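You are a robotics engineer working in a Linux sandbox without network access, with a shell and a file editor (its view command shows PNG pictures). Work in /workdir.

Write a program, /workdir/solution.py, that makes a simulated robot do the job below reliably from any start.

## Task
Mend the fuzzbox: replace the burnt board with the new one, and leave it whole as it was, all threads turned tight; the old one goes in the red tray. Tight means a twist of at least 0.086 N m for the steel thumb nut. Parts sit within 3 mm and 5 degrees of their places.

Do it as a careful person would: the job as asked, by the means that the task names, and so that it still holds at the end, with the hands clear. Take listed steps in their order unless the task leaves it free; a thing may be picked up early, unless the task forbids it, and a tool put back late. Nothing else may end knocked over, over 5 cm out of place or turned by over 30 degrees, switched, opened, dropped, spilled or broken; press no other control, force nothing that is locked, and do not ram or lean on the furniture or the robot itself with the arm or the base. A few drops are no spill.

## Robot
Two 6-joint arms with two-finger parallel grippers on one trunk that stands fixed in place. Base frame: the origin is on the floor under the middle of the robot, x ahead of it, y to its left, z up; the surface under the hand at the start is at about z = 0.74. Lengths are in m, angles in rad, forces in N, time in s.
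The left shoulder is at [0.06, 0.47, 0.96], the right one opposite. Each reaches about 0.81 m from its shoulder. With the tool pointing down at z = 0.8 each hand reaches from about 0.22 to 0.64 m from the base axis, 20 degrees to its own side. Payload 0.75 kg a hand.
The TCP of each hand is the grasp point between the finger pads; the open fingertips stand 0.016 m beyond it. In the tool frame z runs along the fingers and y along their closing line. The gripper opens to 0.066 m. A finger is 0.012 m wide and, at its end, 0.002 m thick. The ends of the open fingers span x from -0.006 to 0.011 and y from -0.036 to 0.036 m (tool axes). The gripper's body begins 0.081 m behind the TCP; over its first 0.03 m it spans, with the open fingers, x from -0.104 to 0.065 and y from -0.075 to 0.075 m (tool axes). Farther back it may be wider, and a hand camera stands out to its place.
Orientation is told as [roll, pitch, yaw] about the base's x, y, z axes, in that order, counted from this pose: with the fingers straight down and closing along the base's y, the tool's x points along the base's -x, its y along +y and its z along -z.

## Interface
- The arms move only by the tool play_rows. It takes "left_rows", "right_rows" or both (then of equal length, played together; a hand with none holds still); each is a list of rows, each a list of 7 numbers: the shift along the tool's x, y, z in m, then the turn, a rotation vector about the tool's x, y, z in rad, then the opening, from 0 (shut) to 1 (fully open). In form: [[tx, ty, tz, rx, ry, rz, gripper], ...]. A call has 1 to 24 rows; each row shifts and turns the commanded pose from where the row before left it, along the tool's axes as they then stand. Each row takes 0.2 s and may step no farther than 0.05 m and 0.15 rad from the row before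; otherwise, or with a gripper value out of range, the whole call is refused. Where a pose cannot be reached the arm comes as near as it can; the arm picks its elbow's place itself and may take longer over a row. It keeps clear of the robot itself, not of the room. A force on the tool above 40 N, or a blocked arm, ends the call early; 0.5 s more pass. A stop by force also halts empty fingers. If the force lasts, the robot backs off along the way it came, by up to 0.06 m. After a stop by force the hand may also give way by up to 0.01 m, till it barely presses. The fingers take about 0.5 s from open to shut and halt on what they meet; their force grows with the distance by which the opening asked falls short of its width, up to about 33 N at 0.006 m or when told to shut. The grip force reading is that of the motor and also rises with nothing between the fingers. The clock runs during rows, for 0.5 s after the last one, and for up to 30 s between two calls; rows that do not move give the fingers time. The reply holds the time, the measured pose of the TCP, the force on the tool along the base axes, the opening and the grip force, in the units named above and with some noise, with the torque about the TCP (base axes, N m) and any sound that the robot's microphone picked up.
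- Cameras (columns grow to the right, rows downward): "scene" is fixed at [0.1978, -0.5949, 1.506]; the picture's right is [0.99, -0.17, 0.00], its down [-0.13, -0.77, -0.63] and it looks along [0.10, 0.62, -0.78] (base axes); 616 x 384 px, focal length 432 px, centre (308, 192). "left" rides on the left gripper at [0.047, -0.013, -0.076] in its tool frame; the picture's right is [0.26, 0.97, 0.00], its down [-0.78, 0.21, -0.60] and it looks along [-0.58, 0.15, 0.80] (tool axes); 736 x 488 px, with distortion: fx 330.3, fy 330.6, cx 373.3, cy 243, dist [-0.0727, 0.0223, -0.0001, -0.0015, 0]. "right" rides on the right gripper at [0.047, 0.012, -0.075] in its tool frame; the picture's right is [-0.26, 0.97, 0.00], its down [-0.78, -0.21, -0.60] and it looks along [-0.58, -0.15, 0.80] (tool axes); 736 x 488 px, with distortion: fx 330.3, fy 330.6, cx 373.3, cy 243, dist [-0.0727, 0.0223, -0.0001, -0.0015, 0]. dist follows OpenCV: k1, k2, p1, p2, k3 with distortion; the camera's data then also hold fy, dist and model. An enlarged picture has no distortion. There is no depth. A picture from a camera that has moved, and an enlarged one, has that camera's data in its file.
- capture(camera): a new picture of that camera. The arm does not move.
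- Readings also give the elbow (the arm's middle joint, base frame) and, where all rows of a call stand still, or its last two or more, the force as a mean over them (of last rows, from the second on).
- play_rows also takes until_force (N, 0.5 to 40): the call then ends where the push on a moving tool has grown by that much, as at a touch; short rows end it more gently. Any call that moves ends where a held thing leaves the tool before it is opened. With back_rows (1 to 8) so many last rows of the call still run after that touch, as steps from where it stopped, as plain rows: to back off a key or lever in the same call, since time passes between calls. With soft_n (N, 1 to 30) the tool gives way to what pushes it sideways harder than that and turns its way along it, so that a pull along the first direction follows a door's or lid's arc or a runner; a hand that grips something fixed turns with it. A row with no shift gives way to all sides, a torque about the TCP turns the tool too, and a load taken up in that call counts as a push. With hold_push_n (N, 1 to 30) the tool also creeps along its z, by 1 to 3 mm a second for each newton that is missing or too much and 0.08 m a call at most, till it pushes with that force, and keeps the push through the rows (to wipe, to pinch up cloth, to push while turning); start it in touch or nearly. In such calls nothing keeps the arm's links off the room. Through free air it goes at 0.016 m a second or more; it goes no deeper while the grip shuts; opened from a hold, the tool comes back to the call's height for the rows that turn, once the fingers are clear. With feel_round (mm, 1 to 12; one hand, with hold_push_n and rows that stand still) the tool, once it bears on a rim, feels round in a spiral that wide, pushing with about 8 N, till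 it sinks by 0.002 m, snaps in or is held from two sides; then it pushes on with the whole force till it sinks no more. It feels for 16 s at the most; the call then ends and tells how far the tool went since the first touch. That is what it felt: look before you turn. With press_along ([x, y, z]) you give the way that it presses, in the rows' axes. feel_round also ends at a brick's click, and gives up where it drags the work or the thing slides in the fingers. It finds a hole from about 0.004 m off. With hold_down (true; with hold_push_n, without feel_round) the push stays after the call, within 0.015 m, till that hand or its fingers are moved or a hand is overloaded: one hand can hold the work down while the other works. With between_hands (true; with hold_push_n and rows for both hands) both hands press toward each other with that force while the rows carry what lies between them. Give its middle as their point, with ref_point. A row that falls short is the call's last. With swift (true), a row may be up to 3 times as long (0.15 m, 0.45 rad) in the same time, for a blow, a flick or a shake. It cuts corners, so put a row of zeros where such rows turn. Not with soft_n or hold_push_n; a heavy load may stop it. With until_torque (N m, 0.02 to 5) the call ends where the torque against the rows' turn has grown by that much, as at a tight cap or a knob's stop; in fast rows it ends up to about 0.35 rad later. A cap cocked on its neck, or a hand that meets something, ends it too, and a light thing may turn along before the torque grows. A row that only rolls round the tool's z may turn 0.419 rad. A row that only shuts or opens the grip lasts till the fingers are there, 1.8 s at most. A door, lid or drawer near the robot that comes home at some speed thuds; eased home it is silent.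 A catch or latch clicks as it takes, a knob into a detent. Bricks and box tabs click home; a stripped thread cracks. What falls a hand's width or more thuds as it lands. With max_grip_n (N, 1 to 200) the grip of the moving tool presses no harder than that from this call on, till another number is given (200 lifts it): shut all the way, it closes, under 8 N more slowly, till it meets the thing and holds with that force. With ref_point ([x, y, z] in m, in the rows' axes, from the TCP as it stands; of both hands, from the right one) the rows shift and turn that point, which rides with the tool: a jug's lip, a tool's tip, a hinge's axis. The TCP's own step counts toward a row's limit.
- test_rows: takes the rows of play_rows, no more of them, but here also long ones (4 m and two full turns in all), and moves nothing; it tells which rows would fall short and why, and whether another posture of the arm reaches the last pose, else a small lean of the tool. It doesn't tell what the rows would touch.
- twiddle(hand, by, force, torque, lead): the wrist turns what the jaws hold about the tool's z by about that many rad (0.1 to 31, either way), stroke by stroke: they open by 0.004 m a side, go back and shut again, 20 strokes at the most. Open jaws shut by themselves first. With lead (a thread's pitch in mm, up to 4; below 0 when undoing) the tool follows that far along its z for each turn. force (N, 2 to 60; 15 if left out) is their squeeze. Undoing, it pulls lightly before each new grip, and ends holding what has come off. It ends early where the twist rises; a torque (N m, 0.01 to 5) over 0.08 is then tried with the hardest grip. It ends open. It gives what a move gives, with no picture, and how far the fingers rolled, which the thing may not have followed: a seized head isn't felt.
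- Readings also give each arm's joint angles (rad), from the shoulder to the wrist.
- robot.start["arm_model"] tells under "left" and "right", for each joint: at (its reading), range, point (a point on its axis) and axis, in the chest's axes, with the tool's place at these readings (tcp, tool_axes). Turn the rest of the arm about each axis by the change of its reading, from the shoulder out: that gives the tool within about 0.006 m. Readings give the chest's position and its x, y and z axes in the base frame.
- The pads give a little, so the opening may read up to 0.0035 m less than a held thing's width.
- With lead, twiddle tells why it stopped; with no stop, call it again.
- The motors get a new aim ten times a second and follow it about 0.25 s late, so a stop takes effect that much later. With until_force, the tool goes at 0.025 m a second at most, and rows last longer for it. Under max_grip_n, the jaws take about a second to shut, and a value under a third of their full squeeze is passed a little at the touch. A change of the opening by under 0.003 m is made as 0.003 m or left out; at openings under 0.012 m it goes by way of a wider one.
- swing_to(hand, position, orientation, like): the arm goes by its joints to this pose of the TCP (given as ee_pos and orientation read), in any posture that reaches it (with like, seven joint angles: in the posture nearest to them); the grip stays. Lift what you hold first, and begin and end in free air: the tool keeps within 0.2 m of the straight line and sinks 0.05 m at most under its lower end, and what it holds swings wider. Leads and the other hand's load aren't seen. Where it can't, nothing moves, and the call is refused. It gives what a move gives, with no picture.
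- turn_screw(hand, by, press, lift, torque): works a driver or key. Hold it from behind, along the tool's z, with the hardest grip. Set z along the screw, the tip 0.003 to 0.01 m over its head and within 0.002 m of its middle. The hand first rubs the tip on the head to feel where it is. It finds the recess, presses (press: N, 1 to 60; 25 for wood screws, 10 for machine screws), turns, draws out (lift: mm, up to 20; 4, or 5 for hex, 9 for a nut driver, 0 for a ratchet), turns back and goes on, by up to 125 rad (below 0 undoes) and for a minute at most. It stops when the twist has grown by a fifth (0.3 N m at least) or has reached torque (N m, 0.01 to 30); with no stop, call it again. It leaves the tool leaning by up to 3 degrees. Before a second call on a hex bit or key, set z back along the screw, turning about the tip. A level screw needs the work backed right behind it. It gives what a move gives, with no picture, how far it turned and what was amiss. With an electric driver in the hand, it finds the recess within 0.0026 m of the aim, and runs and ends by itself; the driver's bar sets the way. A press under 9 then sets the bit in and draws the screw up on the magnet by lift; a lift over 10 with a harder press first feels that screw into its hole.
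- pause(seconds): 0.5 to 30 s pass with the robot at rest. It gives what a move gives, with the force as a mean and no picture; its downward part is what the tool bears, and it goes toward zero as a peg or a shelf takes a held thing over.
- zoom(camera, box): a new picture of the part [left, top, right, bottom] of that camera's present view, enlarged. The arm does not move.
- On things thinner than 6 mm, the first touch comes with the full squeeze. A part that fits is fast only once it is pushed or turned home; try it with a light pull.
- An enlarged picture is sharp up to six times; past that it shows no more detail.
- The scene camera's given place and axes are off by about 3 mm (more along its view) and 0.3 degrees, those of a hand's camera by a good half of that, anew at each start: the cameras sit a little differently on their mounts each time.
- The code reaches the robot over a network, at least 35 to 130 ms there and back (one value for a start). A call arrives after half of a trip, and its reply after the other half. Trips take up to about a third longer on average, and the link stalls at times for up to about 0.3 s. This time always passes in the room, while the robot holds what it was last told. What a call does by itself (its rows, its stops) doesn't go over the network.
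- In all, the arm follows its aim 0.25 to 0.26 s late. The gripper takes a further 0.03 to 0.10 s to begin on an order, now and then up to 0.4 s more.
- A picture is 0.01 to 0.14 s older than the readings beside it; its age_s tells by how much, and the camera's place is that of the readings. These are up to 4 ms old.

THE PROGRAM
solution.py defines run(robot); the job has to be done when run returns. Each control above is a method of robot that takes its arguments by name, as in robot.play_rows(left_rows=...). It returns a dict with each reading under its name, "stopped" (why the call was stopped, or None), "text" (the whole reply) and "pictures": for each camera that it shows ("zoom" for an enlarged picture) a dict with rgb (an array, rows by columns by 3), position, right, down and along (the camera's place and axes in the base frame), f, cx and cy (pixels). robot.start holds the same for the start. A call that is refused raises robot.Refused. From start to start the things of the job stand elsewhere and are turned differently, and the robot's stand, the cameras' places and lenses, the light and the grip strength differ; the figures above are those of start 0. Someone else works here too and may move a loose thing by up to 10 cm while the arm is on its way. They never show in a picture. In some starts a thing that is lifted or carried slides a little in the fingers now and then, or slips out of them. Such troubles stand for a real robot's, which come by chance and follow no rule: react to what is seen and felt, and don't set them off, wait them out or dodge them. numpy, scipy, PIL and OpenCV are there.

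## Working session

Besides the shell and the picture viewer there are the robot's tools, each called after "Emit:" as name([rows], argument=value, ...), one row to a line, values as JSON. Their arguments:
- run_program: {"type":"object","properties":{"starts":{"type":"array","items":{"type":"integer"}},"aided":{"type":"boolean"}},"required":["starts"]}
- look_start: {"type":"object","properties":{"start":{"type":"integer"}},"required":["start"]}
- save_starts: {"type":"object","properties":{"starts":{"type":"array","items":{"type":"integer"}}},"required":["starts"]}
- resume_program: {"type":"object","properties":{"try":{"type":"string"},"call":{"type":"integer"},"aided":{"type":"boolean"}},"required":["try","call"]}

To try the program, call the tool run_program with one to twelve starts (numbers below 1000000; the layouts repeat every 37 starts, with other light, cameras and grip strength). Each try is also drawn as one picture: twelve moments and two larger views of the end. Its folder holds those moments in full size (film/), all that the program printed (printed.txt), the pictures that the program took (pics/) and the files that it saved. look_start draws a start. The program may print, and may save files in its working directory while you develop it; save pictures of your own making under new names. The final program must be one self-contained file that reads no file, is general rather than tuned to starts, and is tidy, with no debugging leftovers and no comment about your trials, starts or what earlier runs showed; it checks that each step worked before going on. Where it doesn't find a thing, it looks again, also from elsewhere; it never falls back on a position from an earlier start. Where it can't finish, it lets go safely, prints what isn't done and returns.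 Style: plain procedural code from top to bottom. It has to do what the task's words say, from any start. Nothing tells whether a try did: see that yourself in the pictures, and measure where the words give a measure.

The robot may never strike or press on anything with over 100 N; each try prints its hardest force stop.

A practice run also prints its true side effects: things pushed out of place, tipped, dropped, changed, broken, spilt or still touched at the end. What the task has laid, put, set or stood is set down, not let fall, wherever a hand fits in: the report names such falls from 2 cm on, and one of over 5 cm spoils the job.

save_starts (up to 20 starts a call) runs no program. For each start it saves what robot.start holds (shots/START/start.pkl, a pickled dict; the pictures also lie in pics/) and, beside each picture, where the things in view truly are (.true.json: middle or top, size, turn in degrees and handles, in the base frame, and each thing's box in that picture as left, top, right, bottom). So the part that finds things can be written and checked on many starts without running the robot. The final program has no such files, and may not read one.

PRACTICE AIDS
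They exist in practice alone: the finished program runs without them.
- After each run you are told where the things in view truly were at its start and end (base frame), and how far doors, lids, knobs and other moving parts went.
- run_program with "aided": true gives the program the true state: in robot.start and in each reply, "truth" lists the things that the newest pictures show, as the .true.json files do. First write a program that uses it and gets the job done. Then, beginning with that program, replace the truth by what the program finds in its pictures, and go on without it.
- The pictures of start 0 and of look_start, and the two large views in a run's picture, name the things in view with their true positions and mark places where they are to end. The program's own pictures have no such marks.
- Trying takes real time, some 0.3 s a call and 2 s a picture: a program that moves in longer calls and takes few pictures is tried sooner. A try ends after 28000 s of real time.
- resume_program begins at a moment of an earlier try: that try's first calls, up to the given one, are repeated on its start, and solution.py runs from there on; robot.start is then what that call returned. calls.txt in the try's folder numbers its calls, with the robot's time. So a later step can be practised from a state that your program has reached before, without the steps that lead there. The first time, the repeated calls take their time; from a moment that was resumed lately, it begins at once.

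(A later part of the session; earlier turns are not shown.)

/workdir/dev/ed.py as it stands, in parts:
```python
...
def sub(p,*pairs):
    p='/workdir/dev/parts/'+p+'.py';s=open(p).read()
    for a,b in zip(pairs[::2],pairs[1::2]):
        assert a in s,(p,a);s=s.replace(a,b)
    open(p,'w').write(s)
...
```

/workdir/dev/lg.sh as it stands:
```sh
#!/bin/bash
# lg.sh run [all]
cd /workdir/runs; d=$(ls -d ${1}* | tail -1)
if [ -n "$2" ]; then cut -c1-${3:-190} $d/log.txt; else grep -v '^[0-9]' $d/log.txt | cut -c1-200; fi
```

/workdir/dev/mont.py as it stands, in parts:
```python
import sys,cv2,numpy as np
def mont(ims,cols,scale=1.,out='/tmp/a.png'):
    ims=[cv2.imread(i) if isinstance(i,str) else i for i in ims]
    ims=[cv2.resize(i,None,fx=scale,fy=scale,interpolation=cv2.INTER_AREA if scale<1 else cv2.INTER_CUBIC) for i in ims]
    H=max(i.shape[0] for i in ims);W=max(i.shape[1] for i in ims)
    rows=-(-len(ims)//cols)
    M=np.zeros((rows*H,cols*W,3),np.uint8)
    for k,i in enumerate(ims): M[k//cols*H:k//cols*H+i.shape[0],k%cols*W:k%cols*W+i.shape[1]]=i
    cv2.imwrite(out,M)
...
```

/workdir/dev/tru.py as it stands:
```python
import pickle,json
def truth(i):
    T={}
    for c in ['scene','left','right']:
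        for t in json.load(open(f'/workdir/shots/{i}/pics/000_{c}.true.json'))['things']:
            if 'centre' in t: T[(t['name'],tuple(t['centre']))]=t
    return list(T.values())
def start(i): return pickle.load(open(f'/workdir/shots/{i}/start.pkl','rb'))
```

```bash
cd /workdir/runs; ls 030_start8 030_start8/film | head -70; cat 030_start8/printed.txt | tail -20; cd ..; dev/lg.sh 030_start8 | head -150
```

```text
030_start8:
calls.txt
ck_00.pkl
ck_01.pkl
ck_02.pkl
ck_03.pkl
ck_04.pkl
ck_05.pkl
ck_06.pkl
ck_07.pkl
ck_08.pkl
ck_09.pkl
ck_10.pkl
ck_11.pkl
ck_12.pkl
film
film.png
locs.pkl
log.txt
map_065.png
map_075.png
map_124.png
map_169.png
map_250.png
map_331.png
pics
printed.txt
solution.py
views

030_start8/film:
00_0s.png
01_48s.png
02_86s.png
03_140s.png
04_206s.png
05_322s.png
06_453s.png
07_654s.png
08_767s.png
09_948s.png
10_1110s.png
11_1311s.png
  see 4 scan fuzzbox sup 0.93 at [402.3  21.  779.2] d [  12.3   -9.    -3.8   -1.4   -1.3 -102.9]
  see 7 calibrate fuzzbox sup 0.92 at [405.4  27.7 778.6] d [ 3.   6.7 -4.4 -1.6  0.3 -0.1]
  see 10 calibrate fuzzbox sup 0.90 at [403.2  48.7 781.9] d [-2.8 11.8 -1.1  0.8 -1.4 -0.5]
  see 13 calibrate fuzzbox sup 0.78 at [403.3  39.1 783.4] d [-0.1 -1.6  0.4  0.1 -0.1 -0.1]
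  see 16 calibrate fuzzbox sup 0.89 at [403.1  40.7 782.9] d [-0.3 -0.5 -0.1 -0.  -0.  -0. ]
  see 19 calibrate fuzzbox sup 0.91 at [404.2  40.6 783.4] d [ 0.7 -0.5  0.4  0.2  0.3  0. ]
  see 22 calibrate fuzzbox sup 0.84 at [404.2  40.7 783.4] d [-0.  -0.1  0.4  0.1  0.  -0.1]
  see 25 calibrate fuzzbox sup 0.82 at [404.3  40.9 783.1] d [-0.   0.2  0.1  0.  -0.  -0. ]
calib left 7 0.97 [ -0.   -5.5   3.6   9.1  21.8 153.4  -0.    0.    0.4  -0.3   1.3  -1.1   1.7   0.   -0.2] [0.4043 0.0407 0.783 ]
  see 29 calibrate fuzzbox sup 0.88 at [408.1  38.5 785.1] d [ 3.8 -2.2  2.1  0.3  1.5 -0.3]
  see 32 calibrate fuzzbox sup 0.88 at [406.5  42.8 781.4] d [ 2.2  2.1 -1.6  0.   0.   0.1]
  see 35 calibrate fuzzbox sup 0.75 at [403.5  40.1 782.4] d [-0.9 -0.7 -0.6  0.  -0.   0.2]
  see 38 calibrate fuzzbox sup 0.82 at [403.9  40.6 783.3] d [-0.5 -0.1  0.3  0.2  0.  -0.1]
  see 41 calibrate fuzzbox sup 0.87 at [403.7  40.3 782.4] d [-0.6 -0.4 -0.6 -0.  -0.  -0.1]
  see 44 calibrate fuzzbox sup 0.83 at [404.3  41.  782.9] d [-0.1  0.3 -0.1  0.2 -0.2 -0. ]
  see 47 calibrate fuzzbox sup 0.83 at [404.2  40.5 783.2] d [-0.2 -0.3  0.2  0.   0.  -0. ]
calib right 7 1.51 [ -1.5   2.8   0.5 -19.6 -11.2  -7.  -10.8   1.1   0.1  -2.    1.6   0.6   2.3   0.8  -0.2] [0.4044 0.0407 0.783 ]
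  see 51 scan new board sup 0.95 at [485.  328.9 744.6] d [ 80.6   8.2   0.6  -0.3   0.3 -61.2]
  see 55 scan red tray sup 0.85 at [ 495.4 -269.1  741.6] d [ 91.  -29.8   1.6  -0.2  -0.1  99.3]
spot the cover 0.033608607462418436 [0.328 0.232 0.743]
CHECKPOINT 00 65
===== 0 take_off_knob the left knob
spot the left knob 0.025136833374594374 [0.324 0.364 0.74 ]
  see 78 glimpse fuzzbox sup 0.85 at [404.2  40.6 782.7] d [-0.2 -0.1 -0.3 -0.1 -0.  -0.1]
  see 89 glimpse fuzzbox sup 0.76 at [404.7  40.5 782.5] d [ 0.5 -0.1 -0.2 -0.  -0.  -0.1]
pulled the left knob 16
  fit 104 check_hold sup 0.39 d [-0.7  0.2  0.1  0.  -0.   0. ]
down the left knob [  1.5   0.   -0.7   0.3  -1.8 359.5]
CHECKPOINT 01 110
===== 1 take_off_knob the right knob
spot the right knob 0.02154798047511653 [0.48  0.176 0.74 ]
  see 127 glimpse fuzzbox sup 0.84 at [404.2  40.8 782.8] d [-0.5  0.3  0.3 -0.1 -0.   0. ]
  see 137 glimpse fuzzbox sup 0.86 at [404.6  40.4 783.3] d [ 0.4 -0.4  0.4 -0.   0.1 -0.1]
pulled the right knob 12
  fit 150 check_hold sup 0.39 d [-0.4  0.2  0.1  0.   0.2 -0. ]
down the right knob [  1.6  -1.8   2.2  -4.5  -7.8 185. ]
CHECKPOINT 02 156
===== 2 take_off_nut the left nut
spot the left nut 0.019355331026495812 [0.324 0.436 0.74 ]
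  see 172 glimpse fuzzbox sup 0.86 at [404.1  40.6 782.8] d [-0.4  0.1 -0.5 -0.  -0.1  0.1]
  see 182 glimpse fuzzbox sup 0.89 at [404.6  40.7 782.6] d [ 0.4  0.2 -0.2  0.1 -0.  -0. ]
free? 6 10.484224570192048
  fit 231 check_hold sup 0.64 d [-1.7  0.  -0.2  0.   0.3  0. ]
down the left nut [   0.5   -0.1   -1.4   -2.7   -3.7 2118.2]
CHECKPOINT 03 237
===== 3 take_off_nut the right nut
spot the right nut 0.03492478405339185 [ 0.324 -0.16   0.74 ]
  see 253 glimpse fuzzbox sup 0.94 at [404.1  41.2 783.4] d [-0.4  0.4  0.8  0.1 -0.   0.1]
  see 263 glimpse fuzzbox sup 0.80 at [404.4  41.1 782.6] d [ 0.2 -0.1 -0.8  0.1 -0.1  0. ]
free? 6 7.384871579447561
  fit 312 check_hold sup 0.85 d [ 0.  -0.4  0.4 -0.   0.6 -0. ]
down the right nut [   1.2    1.2    0.1    0.8  -10.9 1473. ]
CHECKPOINT 04 318
===== 4 take_off_cover the cover
spot the cover 0.03186962884974173 [0.324 0.24  0.743]
  see 334 glimpse fuzzbox sup 0.94 at [404.1  40.3 782.8] d [-0.2 -0.8  0.2  0.  -0.1  0. ]
  see 337 glimpse fuzzbox sup 0.97 at [404.2  40.3 783.2] d [ 0.1 -0.   0.4  0.1 -0.1  0.1]
  fit 346 check_hold sup 0.91 d [-0.8  0.2 -0.  -0.  -0.2  0.3]
down the cover [ 1.2 -0.5 -0.  -3.9 -4.1  5. ]
CHECKPOINT 05 352
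===== 5 take_out_board the burnt board
  see 356 glimpse fuzzbox sup 0.94 at [403.7  41.1 783.1] d [-0.4  0.8 -0.  -0.   0.2 -0.6]
  see 366 glimpse fuzzbox sup 0.80 at [403.7  40.8 783.5] d [-0.  -0.3  0.4 -0.1 -0.  -0. ]
pulled the burnt board 12
  fit 383 check_hold sup 0.79 d [-0.2 -0.9 -0.6 -0.1  0.7  0.1]
  see 383 glimpse red tray sup 0.80 at [ 496.  -269.1  739.1] d [ 0.5  0.  -0.9  0.  -0.   0.3]
  fit 386 check_hold sup 0.60 d [ 0.1 -0.1  0.   0.   0.2  0.1]
down the burnt board [ 0.6  1.9  0.4  5.2 -2.  -1.4]
CHECKPOINT 06 392
===== 6 plug_in the new board
  see 397 glimpse fuzzbox sup 0.83 at [405.6  41.1 784.1] d [ 1.9  0.4  0.6  0.  -0.  -0. ]
  see 400 glimpse new board sup 0.97 at [485.4 328.5 744.3] d [ 0.5 -0.4  0.3  0.   0.1  0.1]
  see 403 glimpse new board sup 0.98 at [485.5 328.5 744. ] d [ 0.  -0.  -0.2 -0.   0.1 -0.1]
  fit 412 check_hold sup 0.91 d [-1.2  0.1  0.2 -0.  -0.5 -0.2]
  see 412 glimpse fuzzbox sup 0.89 at [403.   41.3 783. ] d [-2.6  0.1 -1.1  0.1 -0.1 -0.1]
aim the new board [-0.5  0.3 10.3  3.1  0.7  0.7]
   over seat 5.8 [-0.3 -0.6  5.8 -3.2 -2.1  1.6] [0. 0. 0.]
   over seat 1.1 [-0.1 -1.1  1.1 -2.3 -0.2  1.8] [0. 0. 0.]
   push 10 0.9
   push 13 0.9
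   push 16 0.8
   push 19 0.7
   push 22 -0.1
CHECKPOINT 07 426
===== 7 put_on_cover the cover
  see 430 glimpse fuzzbox sup 0.91 at [403.4  41.6 783.1] d [ 0.4  0.4  0.1 -0.   0.1  0. ]
  see 433 glimpse cover sup 0.92 at [325.3 241.  742.8] d [ 0.1  1.5 -0.2  0.1  0.  -0.1]
  see 436 glimpse cover sup 0.96 at [325.3 240.7 742.7] d [-0.  -0.3 -0.1  0.1 -0.2  0.1]
  fit 445 check_hold sup 0.87 d [-0.6  0.1 -0.4 -0.  -0.   0.1]
  see 448 glimpse fuzzbox sup 0.68 at [401.9  39.7 784. ] d [-1.4 -1.9  1.   0.  -0.  -0.2]
  see 448 glimpse fuzzbox sup 0.68 at [401.8  39.6 784.2] d [-1.6 -2.   1.1  0.   0.  -0.1]
aim the cover [ 0.2 -0.5 20.2 -3.2 -3.2 -0.9]
   over seat 11.1 [-1.  -0.  11.2  1.9  5.5  1.1] [0. 0. 0.]
   over seat 0.5 [ 0.3 -0.7  0.5 -2.   0.   3.3] [0. 0. 0.]
CHECKPOINT 08 457
===== 8 put_on_nut the left nut
  see 462 glimpse fuzzbox sup 0.93 at [403.8  41.5 782.7] d [ 0.4 -0.1 -0.4  0.1 -0.   0. ]
  see 465 glimpse left nut sup 0.78 at [322.1 436.  739.8] d [-2.4  0.1 -0.2 -0.   0.  -0. ]
  see 468 glimpse left nut sup 0.73 at [322.5 435.9 739.8] d [ 0.4 -0.1 -0.  -0.   0.   0. ]
  see 468 glimpse left nut sup 0.73 at [322.5 435.9 739.8] d [ 0.4 -0.1 -0.  -0.   0.   0. ]
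  fit 484 check_hold sup 0.75 d [-0.7 -0.  -0.4 -0.  -0.2  0. ]
  see 484 glimpse fuzzbox sup 0.94 at [404.3  41.5 783. ] d [ 0.6 -0.1  0.3  0.  -0.1 -0. ]
  fit 484 sight_seat sup 0.71 d [-0.7 -0.  -0.  -0.   0.   0. ]
aim the left nut [-0.2  0.2 15.9  2.3  1.  -3. ]
   over seat 12.1 [-0.7  0.3 12.1  5.1  4.3 -3. ] [0. 0. 0.]
   over seat 5.0 [ 0.  -0.7  5.  -4.3  2.4  1.3] [0. 0. 0.]
stop 6 37.88908371819547
tight -0.07021778555113842
CHECKPOINT 09 548
===== 9 put_on_nut the right nut
  see 555 glimpse fuzzbox sup 0.00 at [404.3  41.5 783. ] d [ 0.  0.  0.  0.  0. -0.]
  see 555 glimpse fuzzbox sup 0.00 at [386.3  23.5 783. ] d [-18. -18.   0.   0.   0.  -8.]
  see 558 glimpse fuzzbox sup 0.00 at [404.3  41.5 783. ] d [ 0.  0.  0.  0.  0. -0.]
  see 558 glimpse fuzzbox sup 0.00 at [386.3  23.5 783. ] d [-18. -18.   0.   0.   0.  -8.]
  see 561 scan fuzzbox sup 0.29 at [ 553.8 -100.4  783.5] d [ 149.4 -141.8    0.5   -2.    -4.9  179.3]
  see 564 scan fuzzbox sup 0.22 at [547.4 -67.8 780.7] d [ 143.  -109.2   -2.3   -0.7   -1.   -29.3]
  see 567 scan fuzzbox sup 0.13 at [550.9 -33.  783.8] d [146.6 -74.5   0.8   0.2  -0.9 -80.1]
  see 570 scan fuzzbox sup 0.88 at [404.9  43.  783.4] d [80.6 81.6  0.4  0.1  0.  -0.2]
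  see 573 glimpse fuzzbox sup 0.77 at [402.9  42.3 784.2] d [-2.1 -0.8  1.2 -0.1 -0.1 -0.1]
  see 576 glimpse right nut sup 0.71 at [ 325.8 -158.5  739.9] d [ 0.5  0.4 -0.1 -0.   0.   0. ]
  see 576 glimpse right nut sup 0.71 at [ 325.8 -158.5  739.9] d [ 0.5  0.4 -0.1 -0.   0.   0. ]
  see 579 glimpse right nut sup 0.80 at [ 325.2 -158.6  739.9] d [-0.6 -0.1 -0.   0.   0.  -0. ]
  fit 595 check_hold sup 0.79 d [ 0.2 -0.3 -0.4 -0.  -0.2 -0. ]
  see 595 glimpse fuzzbox sup 0.93 at [404.2  41.8 782.7] d [ 1.4 -0.5 -1.5  0.  -0.   0.1]
  fit 595 sight_seat sup 0.68 d [-0.4  0.   0.  -0.   0.  -0. ]
aim the right nut [ 0.3  1.  16.7  2.4 -2.5  0.6]
   over seat 12.9 [ 0.2  0.6 12.9  3.3 -2.4 -0.1] [0. 0. 0.]
   over seat 8.4 [ 0.1  0.3  8.4  3.   0.2 -1.1] [0. 0. 0.]
  fit 605 check_hold sup 0.86 d [1.4 0.2 1.4 0.  0.7 0. ]
  see 605 glimpse fuzzbox sup 0.92 at [404.3  41.6 782.7] d [ 0.  -0.2 -0.1 -0.  -0.   0.1]
  fit 605 sight_seat sup 0.67 d [-0.4 -0.   0.  -0.   0.  -0. ]
aim the right nut [-0.4  0.4 18.   2.2 -2.4 -1.6]
   over seat 9.4 [-0.4  0.1  9.4  3.3 -3.3  1.7] [-0.4  0.4  0. ]
   over seat 6.8 [-0.5 -0.5  6.8 -2.9 -0.4  4.1] [-0.4  0.4  0. ]
stop 7 38.46172838939931
tight 0.060244965828737514
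CHECKPOINT 10 675
===== 10 plug_in the left knob
  see 682 glimpse fuzzbox sup 0.00 at [404.3  41.6 782.7] d [0. 0. 0. 0. 0. 0.]
  see 682 glimpse fuzzbox sup 0.00 at [386.3  23.6 782.7] d [-18. -18.   0.   0.   0.  -8.]
  see 685 glimpse fuzzbox sup 0.90 at [405.2  40.9 783.2] d [ 0.9 -0.7  0.5  0.  -0.   0.8]
  see 688 glimpse left knob sup 0.70 at [324.9 364.4 740.1] d [-0.6  0.4  0.1  0.  -0.  -0. ]
  see 688 glimpse left knob sup 0.70 at [324.9 364.4 740.1] d [-0.6  0.4  0.1  0.  -0.  -0. ]
  see 691 glimpse left knob sup 0.65 at [324.9 364.2 740.2] d [ 0.1 -0.2  0.1  0.  -0.  -0. ]
  see 691 glimpse left knob sup 0.65 at [324.9 364.2 740.2] d [ 0.1 -0.2  0.1  0.  -0.  -0. ]
  fit 700 check_hold sup 0.31 d [-0.5  0.1  0.   0.  -0.   0. ]
  see 700 glimpse fuzzbox sup 0.70 at [404.9  40.6 783.3] d [-0.2 -0.4  0.1 -0.   0.  -0.2]
  see 700 glimpse fuzzbox sup 0.70 at [404.9  40.6 783.3] d [-0.2 -0.4  0.1 -0.   0.  -0.2]
  fit 700 sight_seat sup 0.62 d [-0.   0.4  0.  -0.  -0.   0. ]
aim the left knob [ 0.5  0.5 15.4  0.2 -0.3  1.7]
```

View /workdir/start0/pics/000_scene.png

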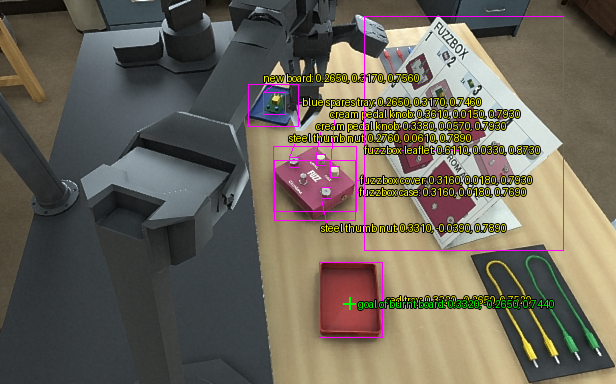

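View /workdir/runs/030_start8/film.png

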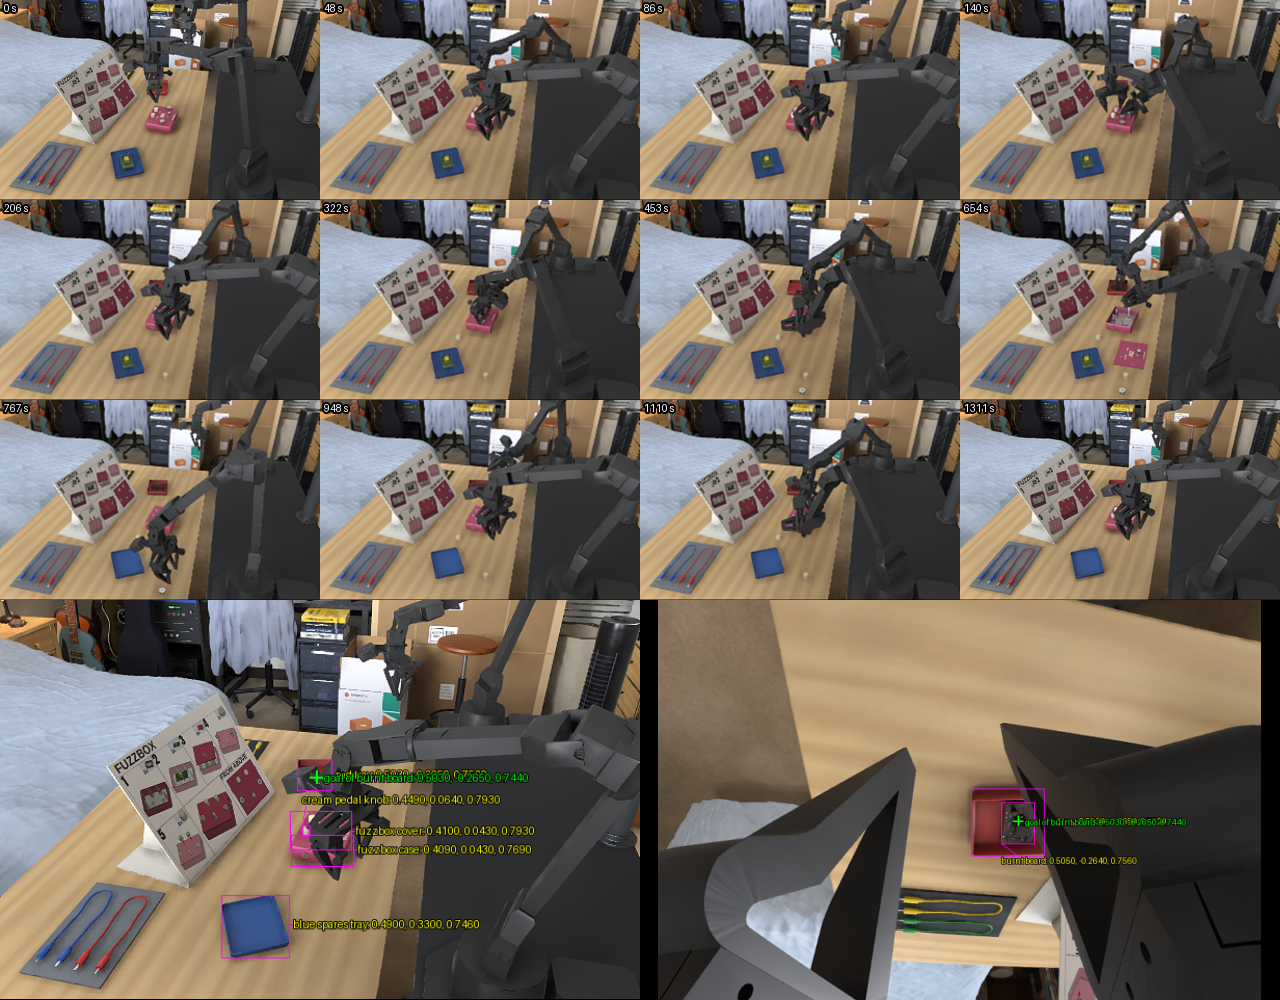

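```bash
cd /workdir; dev/lg.sh 030_start8 | sed -n 150,220p; dev/lg.sh 030_start8 all | sed -n '/===== 8 /,/===== 9 /p' | cut -c1-170
```

```text
aim the left knob [ 0.5  0.5 15.4  0.2 -0.3  1.7]
   over seat 12.3 [ 0.1  0.9 12.3  0.5 -0.   1.8] [0. 0. 0.]
   over seat 12.3 [ 0.8  0.2 12.3 -5.5 -5.2  2. ] [0. 0. 0.]
  fit 710 check_hold sup 0.31 d [ 0.   0.1  0.   0.  -0.   0. ]
  see 710 glimpse fuzzbox sup 0.72 at [404.8  40.3 783.2] d [-0.1 -0.3 -0.   0.  -0.   0. ]
  see 710 glimpse fuzzbox sup 0.74 at [404.8  40.3 783.2] d [-0.1 -0.3 -0.  -0.   0.  -0. ]
  fit 710 sight_seat sup 0.59 d [-0.2  0.3 -0.  -0.  -0.   0. ]
aim the left knob [-0.6 -0.1 16.4  1.2  2.2 -2.2]
   over seat 10.7 [ 0.6 -0.6 10.7 -2.9 -5.1 -0.1] [-0.4  0.4  0. ]
   over seat 4.8 [ 0.6 -1.1  4.8 -6.5 -7.   0. ] [-0.4  0.4  0. ]
   push 10 1.1
   push 13 0.7
   push 16 0.5
   push 19 0.4
   push 22 0.3
   push 25 0.2
   push 28 0.1
   push 31 -0.7
CHECKPOINT 11 727
===== 11 plug_in the right knob
  see 731 glimpse fuzzbox sup 0.86 at [404.8  40.8 782.9] d [ 0.1  0.5 -0.3 -0.  -0.   0.3]
  see 734 glimpse right knob sup 0.74 at [482.6 173.9 740. ] d [ 1.  -0.3  0.   0.  -0.   0. ]
  see 734 glimpse right knob sup 0.74 at [482.6 173.9 740. ] d [ 1.  -0.3  0.   0.  -0.   0. ]
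  see 737 glimpse right knob sup 0.68 at [482.8 174.  740.1] d [ 0.2  0.1  0.1  0.  -0.   0. ]
  see 737 glimpse right knob sup 0.68 at [482.8 174.  740.1] d [ 0.2  0.1  0.1  0.  -0.   0. ]
  fit 746 check_hold sup 0.34 d [-0.3  0.1 -0.1  0.   0.1 -0. ]
  see 746 glimpse fuzzbox sup 0.81 at [405.6  40.1 783.4] d [ 0.7 -0.7  0.5 -0.  -0.  -0.1]
  fit 746 sight_seat sup 0.59 d [-0.3  0.2 -0.  -0.  -0.  -0. ]
aim the right knob [ 0.2 -0.5 10.6  7.5  4.8 -3. ]
   over seat 9.7 [-0.4 -0.5  9.7  4.8  4.9 -2.9] [0. 0. 0.]
   over seat 9.7 [-0.2 -0.7  9.7  3.5  4.4 -2.9] [0. 0. 0.]
   push 10 -0.2
   push 13 -0.2
   push 16 -0.5
   push 19 -0.5
   push 22 -1.0
CHECKPOINT 12 760
  see 763 glimpse fuzzbox sup 0.84 at [404.4  41.2 782.9] d [-1.2  1.1 -0.6  0.1 -0.1  0.3]
===== 8 put_on_nut the left nut
460 762s inspect l [387.8  50.7 847.8] F [-9 12  1] Tz 0.06 w 66.0/0
461 763s look l pause seconds=0.5 [388.1  50.2 847.7] F [-6  7  2] Tz 0.08 w 66.0/0
  see 462 glimpse fuzzbox sup 0.93 at [403.8  41.5 782.7] d [ 0.4 -0.1 -0.4  0.1 -0.   0. ]
463 767s inspect l [299.8 424.4 829. ] F [2 0 3] Tz -0.02 w 66.0/0
464 768s look l pause seconds=0.5 [299.6 424.4 828.8] F [0 0 4] Tz 0.03 w 66.0/0
  see 465 glimpse left nut sup 0.78 at [322.1 436.  739.8] d [-2.4  0.1 -0.2 -0.   0.  -0. ]
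466 771s reach_for l [325.7 433.6 796.5] F [1 1 3] Tz -0.04 w 66.0/0
467 772s look l pause seconds=0.5 [325.5 433.6 796.3] F [1 0 3] Tz -0.08 w 66.0/0
  see 468 glimpse left nut sup 0.73 at [322.5 435.9 739.8] d [ 0.4 -0.1 -0.  -0.   0.   0. ]
  see 468 glimpse left nut sup 0.73 at [322.5 435.9 739.8] d [ 0.4 -0.1 -0.  -0.   0.   0. ]
469 773s reach_for l [326.8 432.5 787.8] F [-6  1  3] Tz -0.07 w 35.1/0
470 775s reach_for l [331.8 432.1 775. ] F [-4  0  4] Tz -0.01 w 35.1/0
471 776s reach_for l [330.6 434.1 764.8] F [2 0 3] Tz -0.03 w 35.1/0
472 777s reach_for l [327.  434.4 757.4] F [ 1 -1  3] Tz 0.02 w 35.1/0
473 778s take_hold l [327.3 434.2 757. ] F [ 2 -1  6] Tz -0.01 w 19.2/33
474 779s pick_up l [326.3 434.8 778.3] F [ 1 -1 -6] Tz 0.07 w 19.2/33
475 782s rest l [307.9 390.  969.5] F [ 0  1 -5] Tz 0.05 w 19.2/33
476 786s glide r [418.1 -25.  877.6] F [-5 -5  3] Tz -0.02 w 0.0/26
477 788s hold_box r [417.8 -22.5 828.3] F [-4 -6  4] Tz -0.04 w 0.0/26
478 789s hold_box r [419.2 -22.4 808.5] F [-5 -4  4] Tz 0.02 w 0.0/26
479 790s hold_box r [420.3 -24.6 800.9] F [-4 -4  4] Tz 0.04 w 0.0/25
480 792s hold_box r [422.7 -23.5 798.7] F [-5 -4  7] Tz -0.06 w 0.0/26
481 794s hold_box r [422.6 -23.4 798.5] F [ 1  0 27] Tz 0.07 w 0.0/26
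482 798s sight_seat l [421.   84.9 848.2] F [-4  2  2] Tz 0.09 w 19.2/33
483 799s look l pause seconds=0.5 [420.9  84.9 848.1] F [-3  3  2] Tz 0.06 w 19.2/33
  fit 484 check_hold sup 0.75 d [-0.7 -0.  -0.4 -0.  -0.2  0. ]
  see 484 glimpse fuzzbox sup 0.94 at [404.3  41.5 783. ] d [ 0.6 -0.1  0.3  0.  -0.1 -0. ]
  fit 484 sight_seat sup 0.71 d [-0.7 -0.  -0.  -0.   0.   0. ]
485 801s lower_in l [403.   99.1 833.1] F [ 1 -1  4] Tz 0.01 w 19.2/33
486 803s lower_in l [400.8  97.5 824.4] F [ 2 -1  2] Tz -0.01 w 19.2/33
487 804s lower_in l [399.2  97.2 818.1] F [1 0 3] Tz 0.04 w 19.2/33
488 805s lower_in l [398.3  97.7 814.9] F [ 1 -1  3] Tz 0.07 w 19.2/34
aim the left nut [-0.2  0.2 15.9  2.3  1.  -3. ]
489 807s lower_in l [397.8  97.8 811.1] F [-1  3  8] Tz 0.03 w 19.2/33
   over seat 12.1 [-0.7  0.3 12.1  5.1  4.3 -3. ] [0. 0. 0.]
490 810s lower_in l [398.5  96.8 804. ] F [0 1 9] Tz -0.07 w 19.2/33
   over seat 5.0 [ 0.  -0.7  5.  -4.3  2.4  1.3] [0. 0. 0.]
491 811s let_go l [398.4  96.8 804.1] F [ 1 -1 -2] Tz 0.06 w 19.2/33
492 812s let_go l [397.6  96.9 804.1] F [ 2 -4  0] Tz 0.02 w 33.3/0
493 813s wind_back l [397.7  96.9 804.2] F [-1  0  0] Tz 0.01 w 30.3/0
494 815s wind_back l [398.3  96.1 804.3] F [ 4 -4  0] Tz -0.02 w 30.3/0
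495 816s wind_back l [399.5  97.6 803.2] F [ 8 -8 -3] Tz -0.05 w 30.3/0
496 817s wind_back l [398.5  97.5 803.3] F [ 2 -2  1] Tz 0.06 w 20.4/33
497 818s put_on_nut l [398.7  97.6 803.2] F [ 3 -3  3] Tz 0.04 w 20.4/33
498 823s put_on_nut l until_torque=0.08 [398.6  97.  802.3] F [ 3 -4  1] Tz 0.05 w 20.1/33
499 824s wind_back l [397.1  98.  802. ] F [-1 -1  1] Tz 0.02 w 30.3/0
500 827s wind_back l [396.9  98.1 801.7] F [ 2 -3  0] Tz -0.05 w 30.3/0
501 828s wind_back l [399.   96.7 803.7] F [ 1  0 -4] Tz -0.05 w 30.3/0
502 830s wind_back l [399.7  95.2 804.1] F [ 5 -4 -1] Tz 0.07 w 19.5/33
503 831s put_on_nut l [399.7  95.3 803.9] F [ 5 -4  4] Tz -0.01 w 19.5/32
504 837s put_on_nut l until_torque=0.08 [400.7  96.5 803.1] F [-3  3  0] Tz 0.07 w 19.5/33
505 838s wind_back l [399.1  97.8 803.1] F [0 0 2] Tz 0.08 w 30.3/0
506 841s wind_back l [398.4  97.4 802.8] F [-2  1  1] Tz -0.07 w 30.3/0
507 842s wind_back l [398.5  97.2 802.9] F [-1  2 -2] Tz 0.02 w 30.3/0
508 843s wind_back l [398.9  97.  803. ] F [ 4 -4  0] Tz 0.09 w 19.5/33
509 844s put_on_nut l [398.9  97.  802.8] F [ 6 -5  5] Tz 0.0 w 19.5/33
510 849s put_on_nut l until_torque=0.08 [398.7  96.9 802.2] F [0 0 2] Tz 0.12 w 19.5/33
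511 850s wind_back l [398.4  97.8 801.9] F [ 1 -2  1] Tz -0.05 w 30.3/0
512 853s wind_back l [397.9  97.2 801.5] F [ 1 -2  0] Tz -0.12 w 30.3/0
513 854s wind_back l [398.7  96.8 801.8] F [-2  2 -2] Tz 0.03 w 30.3/0
514 855s wind_back l [399.   96.6 801.9] F [ 3 -3 -1] Tz 0.11 w 19.2/34
515 856s put_on_nut l [399.   96.6 801.8] F [ 6 -7  4] Tz 0.12 w 19.2/33
516 860s put_on_nut l until_torque=0.08 [398.9  96.8 801.1] F [ 3 -4  1] Tz 0.09 w 19.2/33
517 861s wind_back l [397.8  97.5 800.8] F [0 2 2] Tz -0.07 w 30.3/0
518 864s wind_back l [397.5  97.3 800. ] F [ 4 -4  2] Tz -0.07 w 30.3/0
519 865s wind_back l [398.2  96.2 802.7] F [-3  3 -2] Tz 0.05 w 30.3/0
520 866s wind_back l [398.8  96.3 803.8] F [-5  6  0] Tz 0.08 w 19.2/33
521 867s put_on_nut l [398.9  96.2 803.6] F [ 4 -6  4] Tz 0.09 w 19.2/33
522 872s put_on_nut l until_torque=0.08 [397.6  96.6 803.3] F [-1  0  5] Tz 0.13 w 19.2/33
523 878s put_on_nut l until_torque=0.08 [398.6  97.6 803.1] F [ 4 -4  4] Tz 0.13 w 19.2/33
524 882s put_on_nut l until_torque=0.08 [399.1  96.7 802.7] F [ 2 -2  0] Tz 0.14 w 19.2/33
525 883s wind_back l [399.1  97.2 802.5] F [ 3 -4  1] Tz 0.06 w 30.3/0
526 887s wind_back l [398.4  97.1 802.3] F [ 2 -1  1] Tz -0.07 w 30.3/0
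527 888s wind_back l [399.2  96.  802.1] F [ 2 -2 -1] Tz 0.05 w 30.3/0
528 889s wind_back l [398.9  95.7 802.1] F [ 2 -2  1] Tz 0.05 w 19.2/33
529 890s put_on_nut l [399.   95.7 802. ] F [ 5 -7  4] Tz 0.12 w 19.2/33
530 895s put_on_nut l until_torque=0.08 [397.4  96.6 801.7] F [0 0 4] Tz 0.14 w 19.2/33
531 900s put_on_nut l until_torque=0.08 [398.7  97.9 801.4] F [1 0 4] Tz 0.12 w 19.2/32
532 905s put_on_nut l until_torque=0.08 [399.5  96.6 801.1] F [-4  3  0] Tz 0.07 w 19.2/32
533 906s wind_back l [398.5  97.1 801.3] F [ 0 -1  2] Tz 0.03 w 30.3/0
534 909s wind_back l [397.3  96.9 800.4] F [0 1 1] Tz -0.03 w 30.3/0
535 910s wind_back l [398.5  96.2 801.4] F [-5  5  0] Tz 0.07 w 30.3/0
536 911s wind_back l [398.7  96.1 801.6] F [-3  5  0] Tz 0.06 w 19.2/33
537 912s put_on_nut l [398.8  96.1 801.5] F [ 5 -5  6] Tz 0.1 w 19.2/33
538 918s put_on_nut l until_torque=0.08 [397.6  96.9 801.4] F [ 5 -6  5] Tz 0.07 w 19.2/33
539 925s put_on_nut l until_torque=0.08 [398.5  97.5 800.9] F [ 5 -4  4] Tz 0.12 w 19.2/33
540 930s put_on_nut l until_torque=0.08 [398.7  97.1 801. ] F [ 1 -2  2] Tz -0.18 w 19.2/33 stopped in row 15 (left hand): the torque grew by the amount asked; the comman
stop 6 37.88908371819547
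541 930s wind_back l [398.5  96.5 801.1] F [ 1 -1  0] Tz -0.12 w 30.3/0
542 932s wind_back l [398.7  97.3 801.1] F [-2  2  0] Tz -0.11 w 30.3/0
543 933s wind_back l [400.6  96.  801.1] F [ 4 -3  1] Tz -0.02 w 30.3/0
544 934s wind_back l [400.3  95.6 801. ] F [ 4 -4  1] Tz 0.01 w 20.4/33
545 936s put_on_nut l until_torque=0.17 [400.3  95.5 801. ] F [ 1 -1  0] Tz -0.17 w 20.4/33 stopped in row 3 (left hand): the torque grew by the amount asked; the command
tight -0.07021778555113842
546 936s let_go l [400.2  95.6 801.1] F [ 8 -8  0] Tz 0.1 w 20.4/33
547 937s let_go l [400.   97.  800.5] F [ 6 -7 -2] Tz 0.09 w 34.2/0
548 939s withdraw l [398.  101.6 834.6] F [ 0  0 -5] Tz 0.08 w 34.2/0
CHECKPOINT 09 548
549 942s rest l [297.9 380.4 967.9] F [ 6 -3  1] Tz 0.1 w 34.2/0
550 945s rest r [433.   -6.1 853.6] F [-1  0 -5] Tz 0.02 w 0.0/26
551 948s rest r [402.  -51.5 981.6] F [ 4  7 -5] Tz 0.02 w 0.0/26
552 951s glide r [ 439.8 -193.4  990.3] F [ 6  6 -1] Tz 0.06 w 0.0/26 right hand out of reach, approached as far as the arm can: row 11 (row 11: the arm can't take that p
===== 9 put_on_nut the right nut
```

```bash
cd /workdir; cp -r dev/parts dev/parts_v1; ls shots | wc -l; cat > /tmp/l.py <<'E'
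import sys;sys.path.insert(0,'/workdir/dev')
from tru import *;import numpy as np,cv2
print([ (t['name'],t['centre'],t.get('size'),t.get('yaw')) for t in truth(26)])
ims=[]
for i in range(37):
    im=np.full((200,300,3),255,np.uint8)
    P=lambda p:(int(150-p[1]*220),int(215-p[0]*220))
    for t in truth(i):
        if 'size' not in t: continue
        n=t['name'];c=np.array(t['centre'][:2]);s=np.array(t['size'][:2])/2;a=np.radians(t.get('yaw') or 0);R=np.array([[np.cos(a),-np.sin(a)],[np.sin(a),np.cos(a)]])
        if any(k in n for k in('knob','nut','cover','burnt')): continue
        col=(255,0,255) if 'case' in n else (0,0,255) if 'red tray' in n else (255,0,0) if 'blue' in n else (0,150,0) if 'board' in n else (0,0,0)
        cv2.polylines(im,[np.array([P(c+R@(s*k)) for k in[(1,1),(1,-1),(-1,-1),(-1,1)]])],True,col,1)
    a=np.radians(-100);R=np.array([[np.cos(a),-np.sin(a)],[np.sin(a),np.cos(a)]])
    cv2.polylines(im,[np.array([P(np.array([.39,0.0])+R@(np.array([.075,.06])*k)) for k in[(1,1),(1,-1),(-1,-1),(-1,1)]])],True,(0,200,255),1)
    cv2.putText(im,str(i),(3,15),0,.5,(0,0,0),1);cv2.rectangle(im,(0,0),(299,199),(150,150,150));ims.append(im)
ims+=[ims[0]*0]*3
cv2.imwrite('/tmp/a.png',np.vstack([np.hstack(ims[k:k+5]) for k in range(0,40,5)]))
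E
python3 /tmp/l.py
```

```text
37
[('fuzzbox case', [0.479, 0.078, 0.769], [0.151, 0.12, 0.058], -107.0), ('fuzzbox cover', [0.479, 0.078, 0.793], [0.145, 0.12, 0.026], -107.0), ('new board', [0.501, 0.405, 0.756], [0.076, 0.046, 0.024], -123.0), ('steel thumb nut', [0.482, 0.137, 0.789], [0.022, 0.022, 0.013], -107.0), ('steel thumb nut', [0.449, 0.028, 0.789], [0.022, 0.022, 0.013], -107.0), ('cream pedal knob', [0.522, 0.09, 0.793], [0.02, 0.02, 0.016], -107.0), ('cream pedal knob', [0.508, 0.044, 0.793], [0.02, 0.02, 0.016], -107.0), ('red tray', [0.5, -0.195, 0.752], [0.14, 0.11, 0.025], -68.0), ('blue spares tray', [0.501, 0.405, 0.746], [0.14, 0.11, 0.012], -123.0)]
```

View /tmp/a.png

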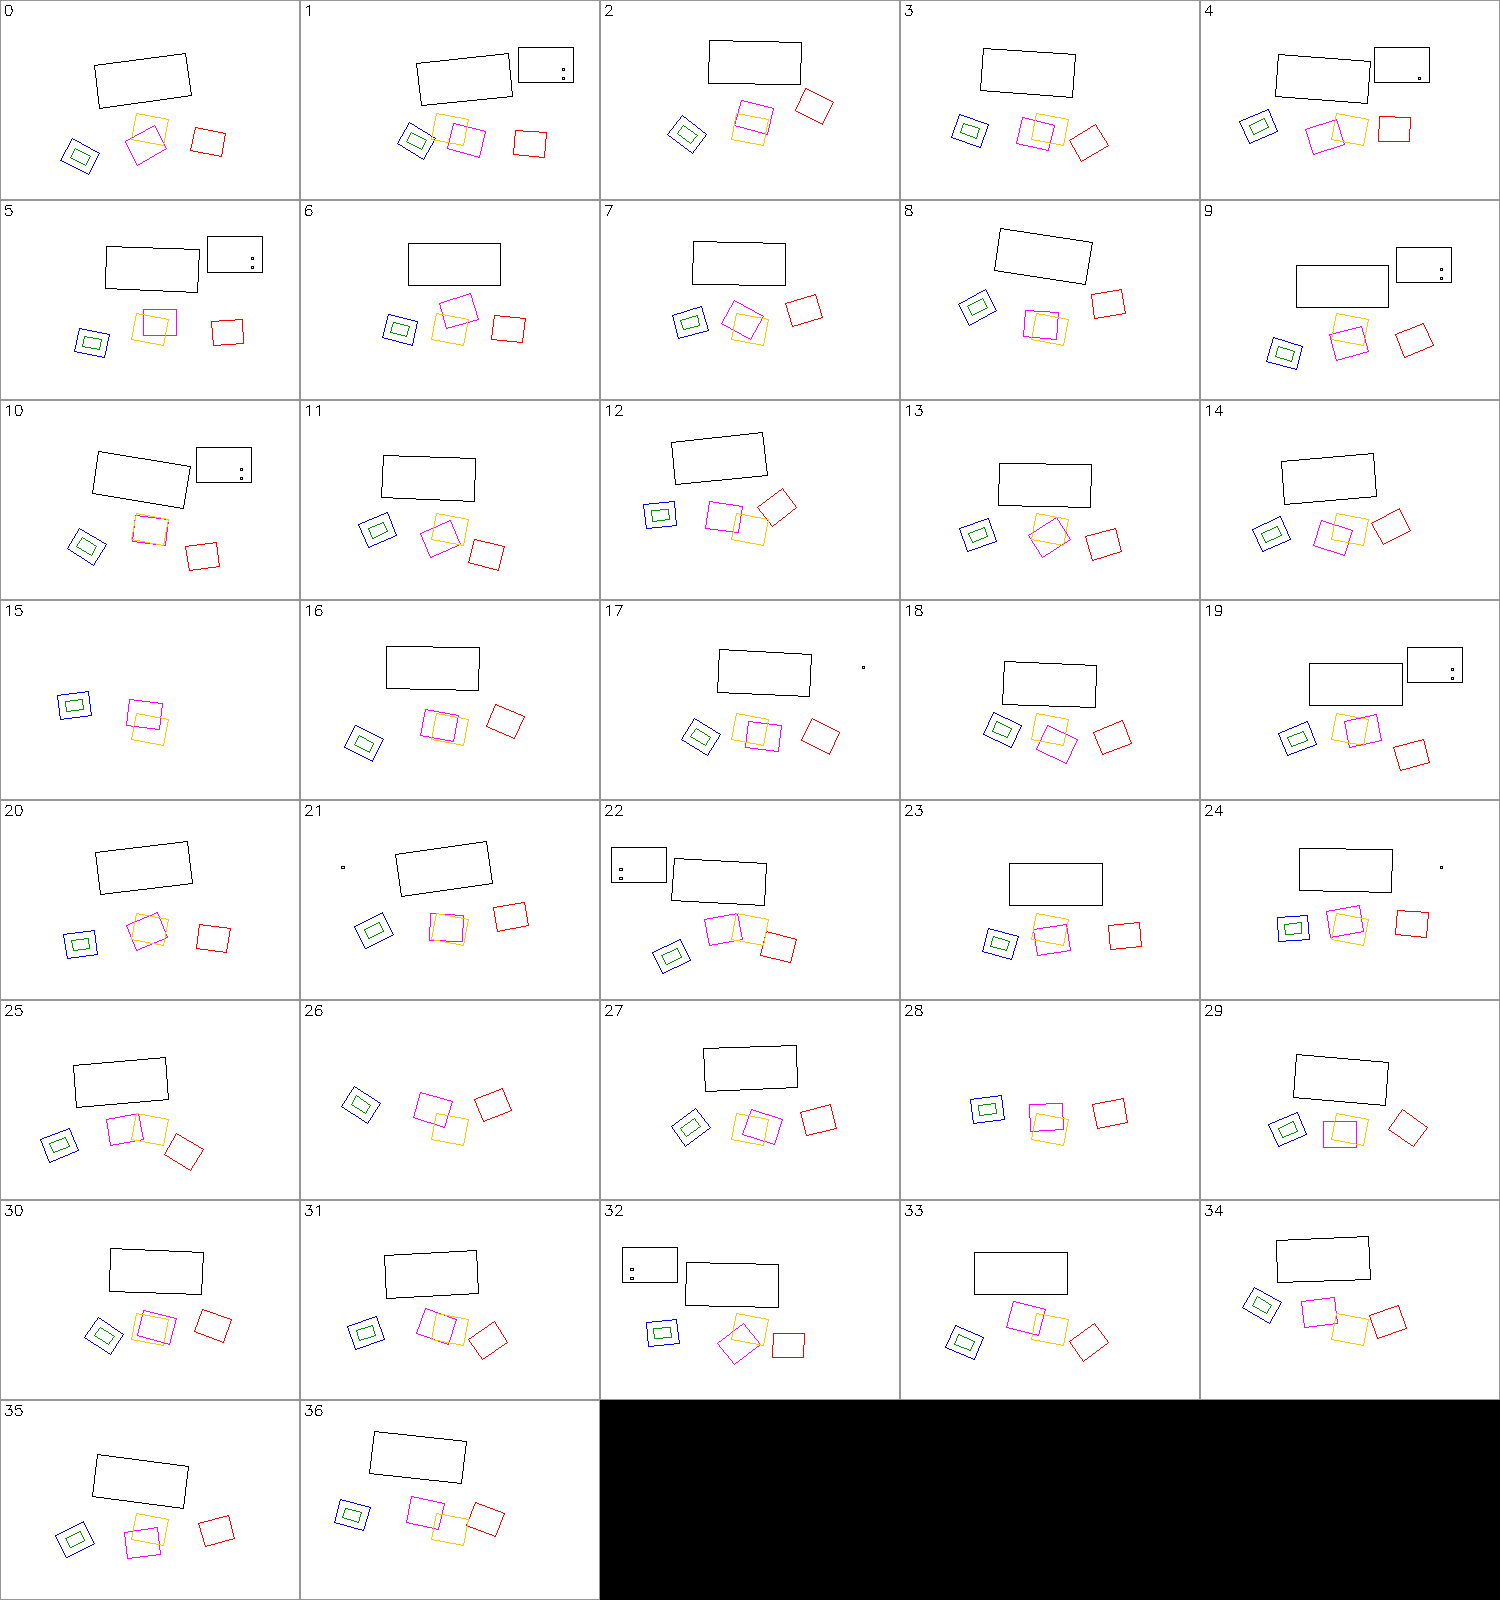

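```bash
cd /workdir; dev/lg.sh 030_start8 all | sed -n '/===== 3 /,/===== 4 /p' | cut -c1-130 | grep -v 'wind_back' | tail -32; grep -oh 'heard.*' runs/03*/log.txt | sort | uniq -c; grep -oh 'stopped in row.*' runs/0[23]*/log.txt | sed 's/row [0-9]*/row/' | cut -c1-330 | sort | uniq -c | sort -rn | head -8
```

```text
  see 263 glimpse fuzzbox sup 0.80 at [404.4  41.1 782.6] d [ 0.2 -0.1 -0.8  0.1 -0.1  0. ]
264 441s reach_for r [391.5 -14.3 831.6] F [1 2 3] Tz 0.08 w 34.5/0
265 443s reach_for r [391.6 -15.4 817.2] F [3 4 2] Tz 0.07 w 34.5/0
266 444s reach_for r [391.4 -14.1 809.2] F [-2 -2  2] Tz 0.05 w 34.5/0
267 445s reach_for r [393.2 -14.3 802.8] F [1 2 3] Tz 0.01 w 34.5/0
272 453s take_off_nut r [390.9 -14.6 801.4] F [0 4 0] Tz -0.15 w 19.2/33
277 463s take_off_nut r [392.8 -14.6 804.8] F [ 8 13  1] Tz -0.11 w 19.2/33
282 472s take_off_nut r [393.8 -14.1 809.4] F [1 2 0] Tz -0.13 w 19.2/32
287 482s take_off_nut r [392.2 -14.5 807.9] F [-4 -4  4] Tz -0.07 w 19.2/34
292 492s take_off_nut r [392.9 -14.4 807.7] F [1 1 3] Tz -0.1 w 19.2/33
297 501s take_off_nut r [391.3 -14.8 806.7] F [-3 -3 -1] Tz -0.12 w 19.2/33
302 511s take_off_nut r [392.8 -14.2 808.9] F [2 4 0] Tz -0.1 w 19.2/33
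307 517s take_off_nut r [392.1 -14.1 809.2] F [ 4  7 -1] Tz -0.14 w 19.5/33
308 519s take_off_nut r [391.1 -15.2 816.6] F [ 0  0 -6] Tz 0.01 w 19.5/33
free? 6 7.384871579447561
309 522s lift_off r [391.4 -15.5 831.6] F [ 0 -1 -5] Tz -0.03 w 19.5/34
310 525s set_down r [ 333.3 -160.2  799. ] F [2 0 3] Tz 0.04 w 19.2/33
311 526s look r pause seconds=0.5 [ 333.2 -160.4  798.8] F [1 2 2] Tz 0.06 w 19.2/33
  fit 312 check_hold sup 0.85 d [ 0.  -0.4  0.4 -0.   0.6 -0. ]
313 527s set_down r [ 332.5 -159.7  780.8] F [2 0 3] Tz 0.16 w 19.2/34
314 528s set_down r [ 331.4 -160.5  766.6] F [1 0 2] Tz 0.15 w 19.2/33
315 530s set_down r [ 332.1 -158.8  761.6] F [-2 -5 13] Tz 0.08 w 19.2/33
down the right nut [   1.2    1.2    0.1    0.8  -10.9 1473. ]
316 531s let_go r [ 332.6 -158.3  761.8] F [ 3  2 -2] Tz 0.01 w 19.2/33
317 532s let_go r [ 332.1 -158.3  761.8] F [ 0 -1 -2] Tz 0.15 w 33.3/0
318 534s withdraw r [ 332.1 -158.3  798. ] F [ 0  0 -5] Tz 0.07 w 33.3/0
CHECKPOINT 04 318
319 537s rest r [ 308.2 -376.7  973.5] F [6 3 1] Tz -0.11 w 33.3/0
320 540s rest l [423.3 100.8 801.9] F [1 0 1] Tz 0.04 w 0.0/23
321 542s rest l [400.3 149.  879.3] F [ 6 -4 -6] Tz -0.02 w 0.0/23
322 547s glide l [305.  381.1 967.6] F [-1  1 -4] Tz 0.08 w 0.0/23
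===== 4 take_off_cover the cover
     13 heard: pop
      1 heard: pop stopped in row 1 (left hand): the force on the tool passed its limit at 40 N (the readings are from after the stop); the commanded pose is now the measured one STOP
      4 heard: snap
      4 stopped in row (right hand): the torque grew by the amount asked; the commanded pose is now the measured one STOP
      4 stopped in row (left hand): the torque grew by the amount asked; the commanded pose is now the measured one STOP
      2 stopped in row (right hand): the force on the tool passed its limit at 40 N (the readings are from after the stop) (hand on the other arm); the commanded pose is now the measured one STOP
      2 stopped in row (left hand): the force on the tool changed by as much as was asked; the commanded pose now lies on the row's line, as far along as the tool got STOP
      2 stopped in row (left hand): the force on the tool changed by as much as was asked; the commanded pose now lies on the row's line, as far along as the tool got
      1 stopped in row (right hand): the force on the tool passed its limit at 61 N (the readings are from after the stop) (hand on the other arm); the commanded pose is now the measured one STOP
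      1 stopped in row (right hand): the force on the tool passed its limit at 52 N (the readings are from after the stop) (hand on the other arm); the commanded pose is now the measured one STOP
      1 stopped in row (right hand): the force on the tool passed its limit at 49 N (the readings are from after the stop); the commanded pose is now the measured one STOP
```

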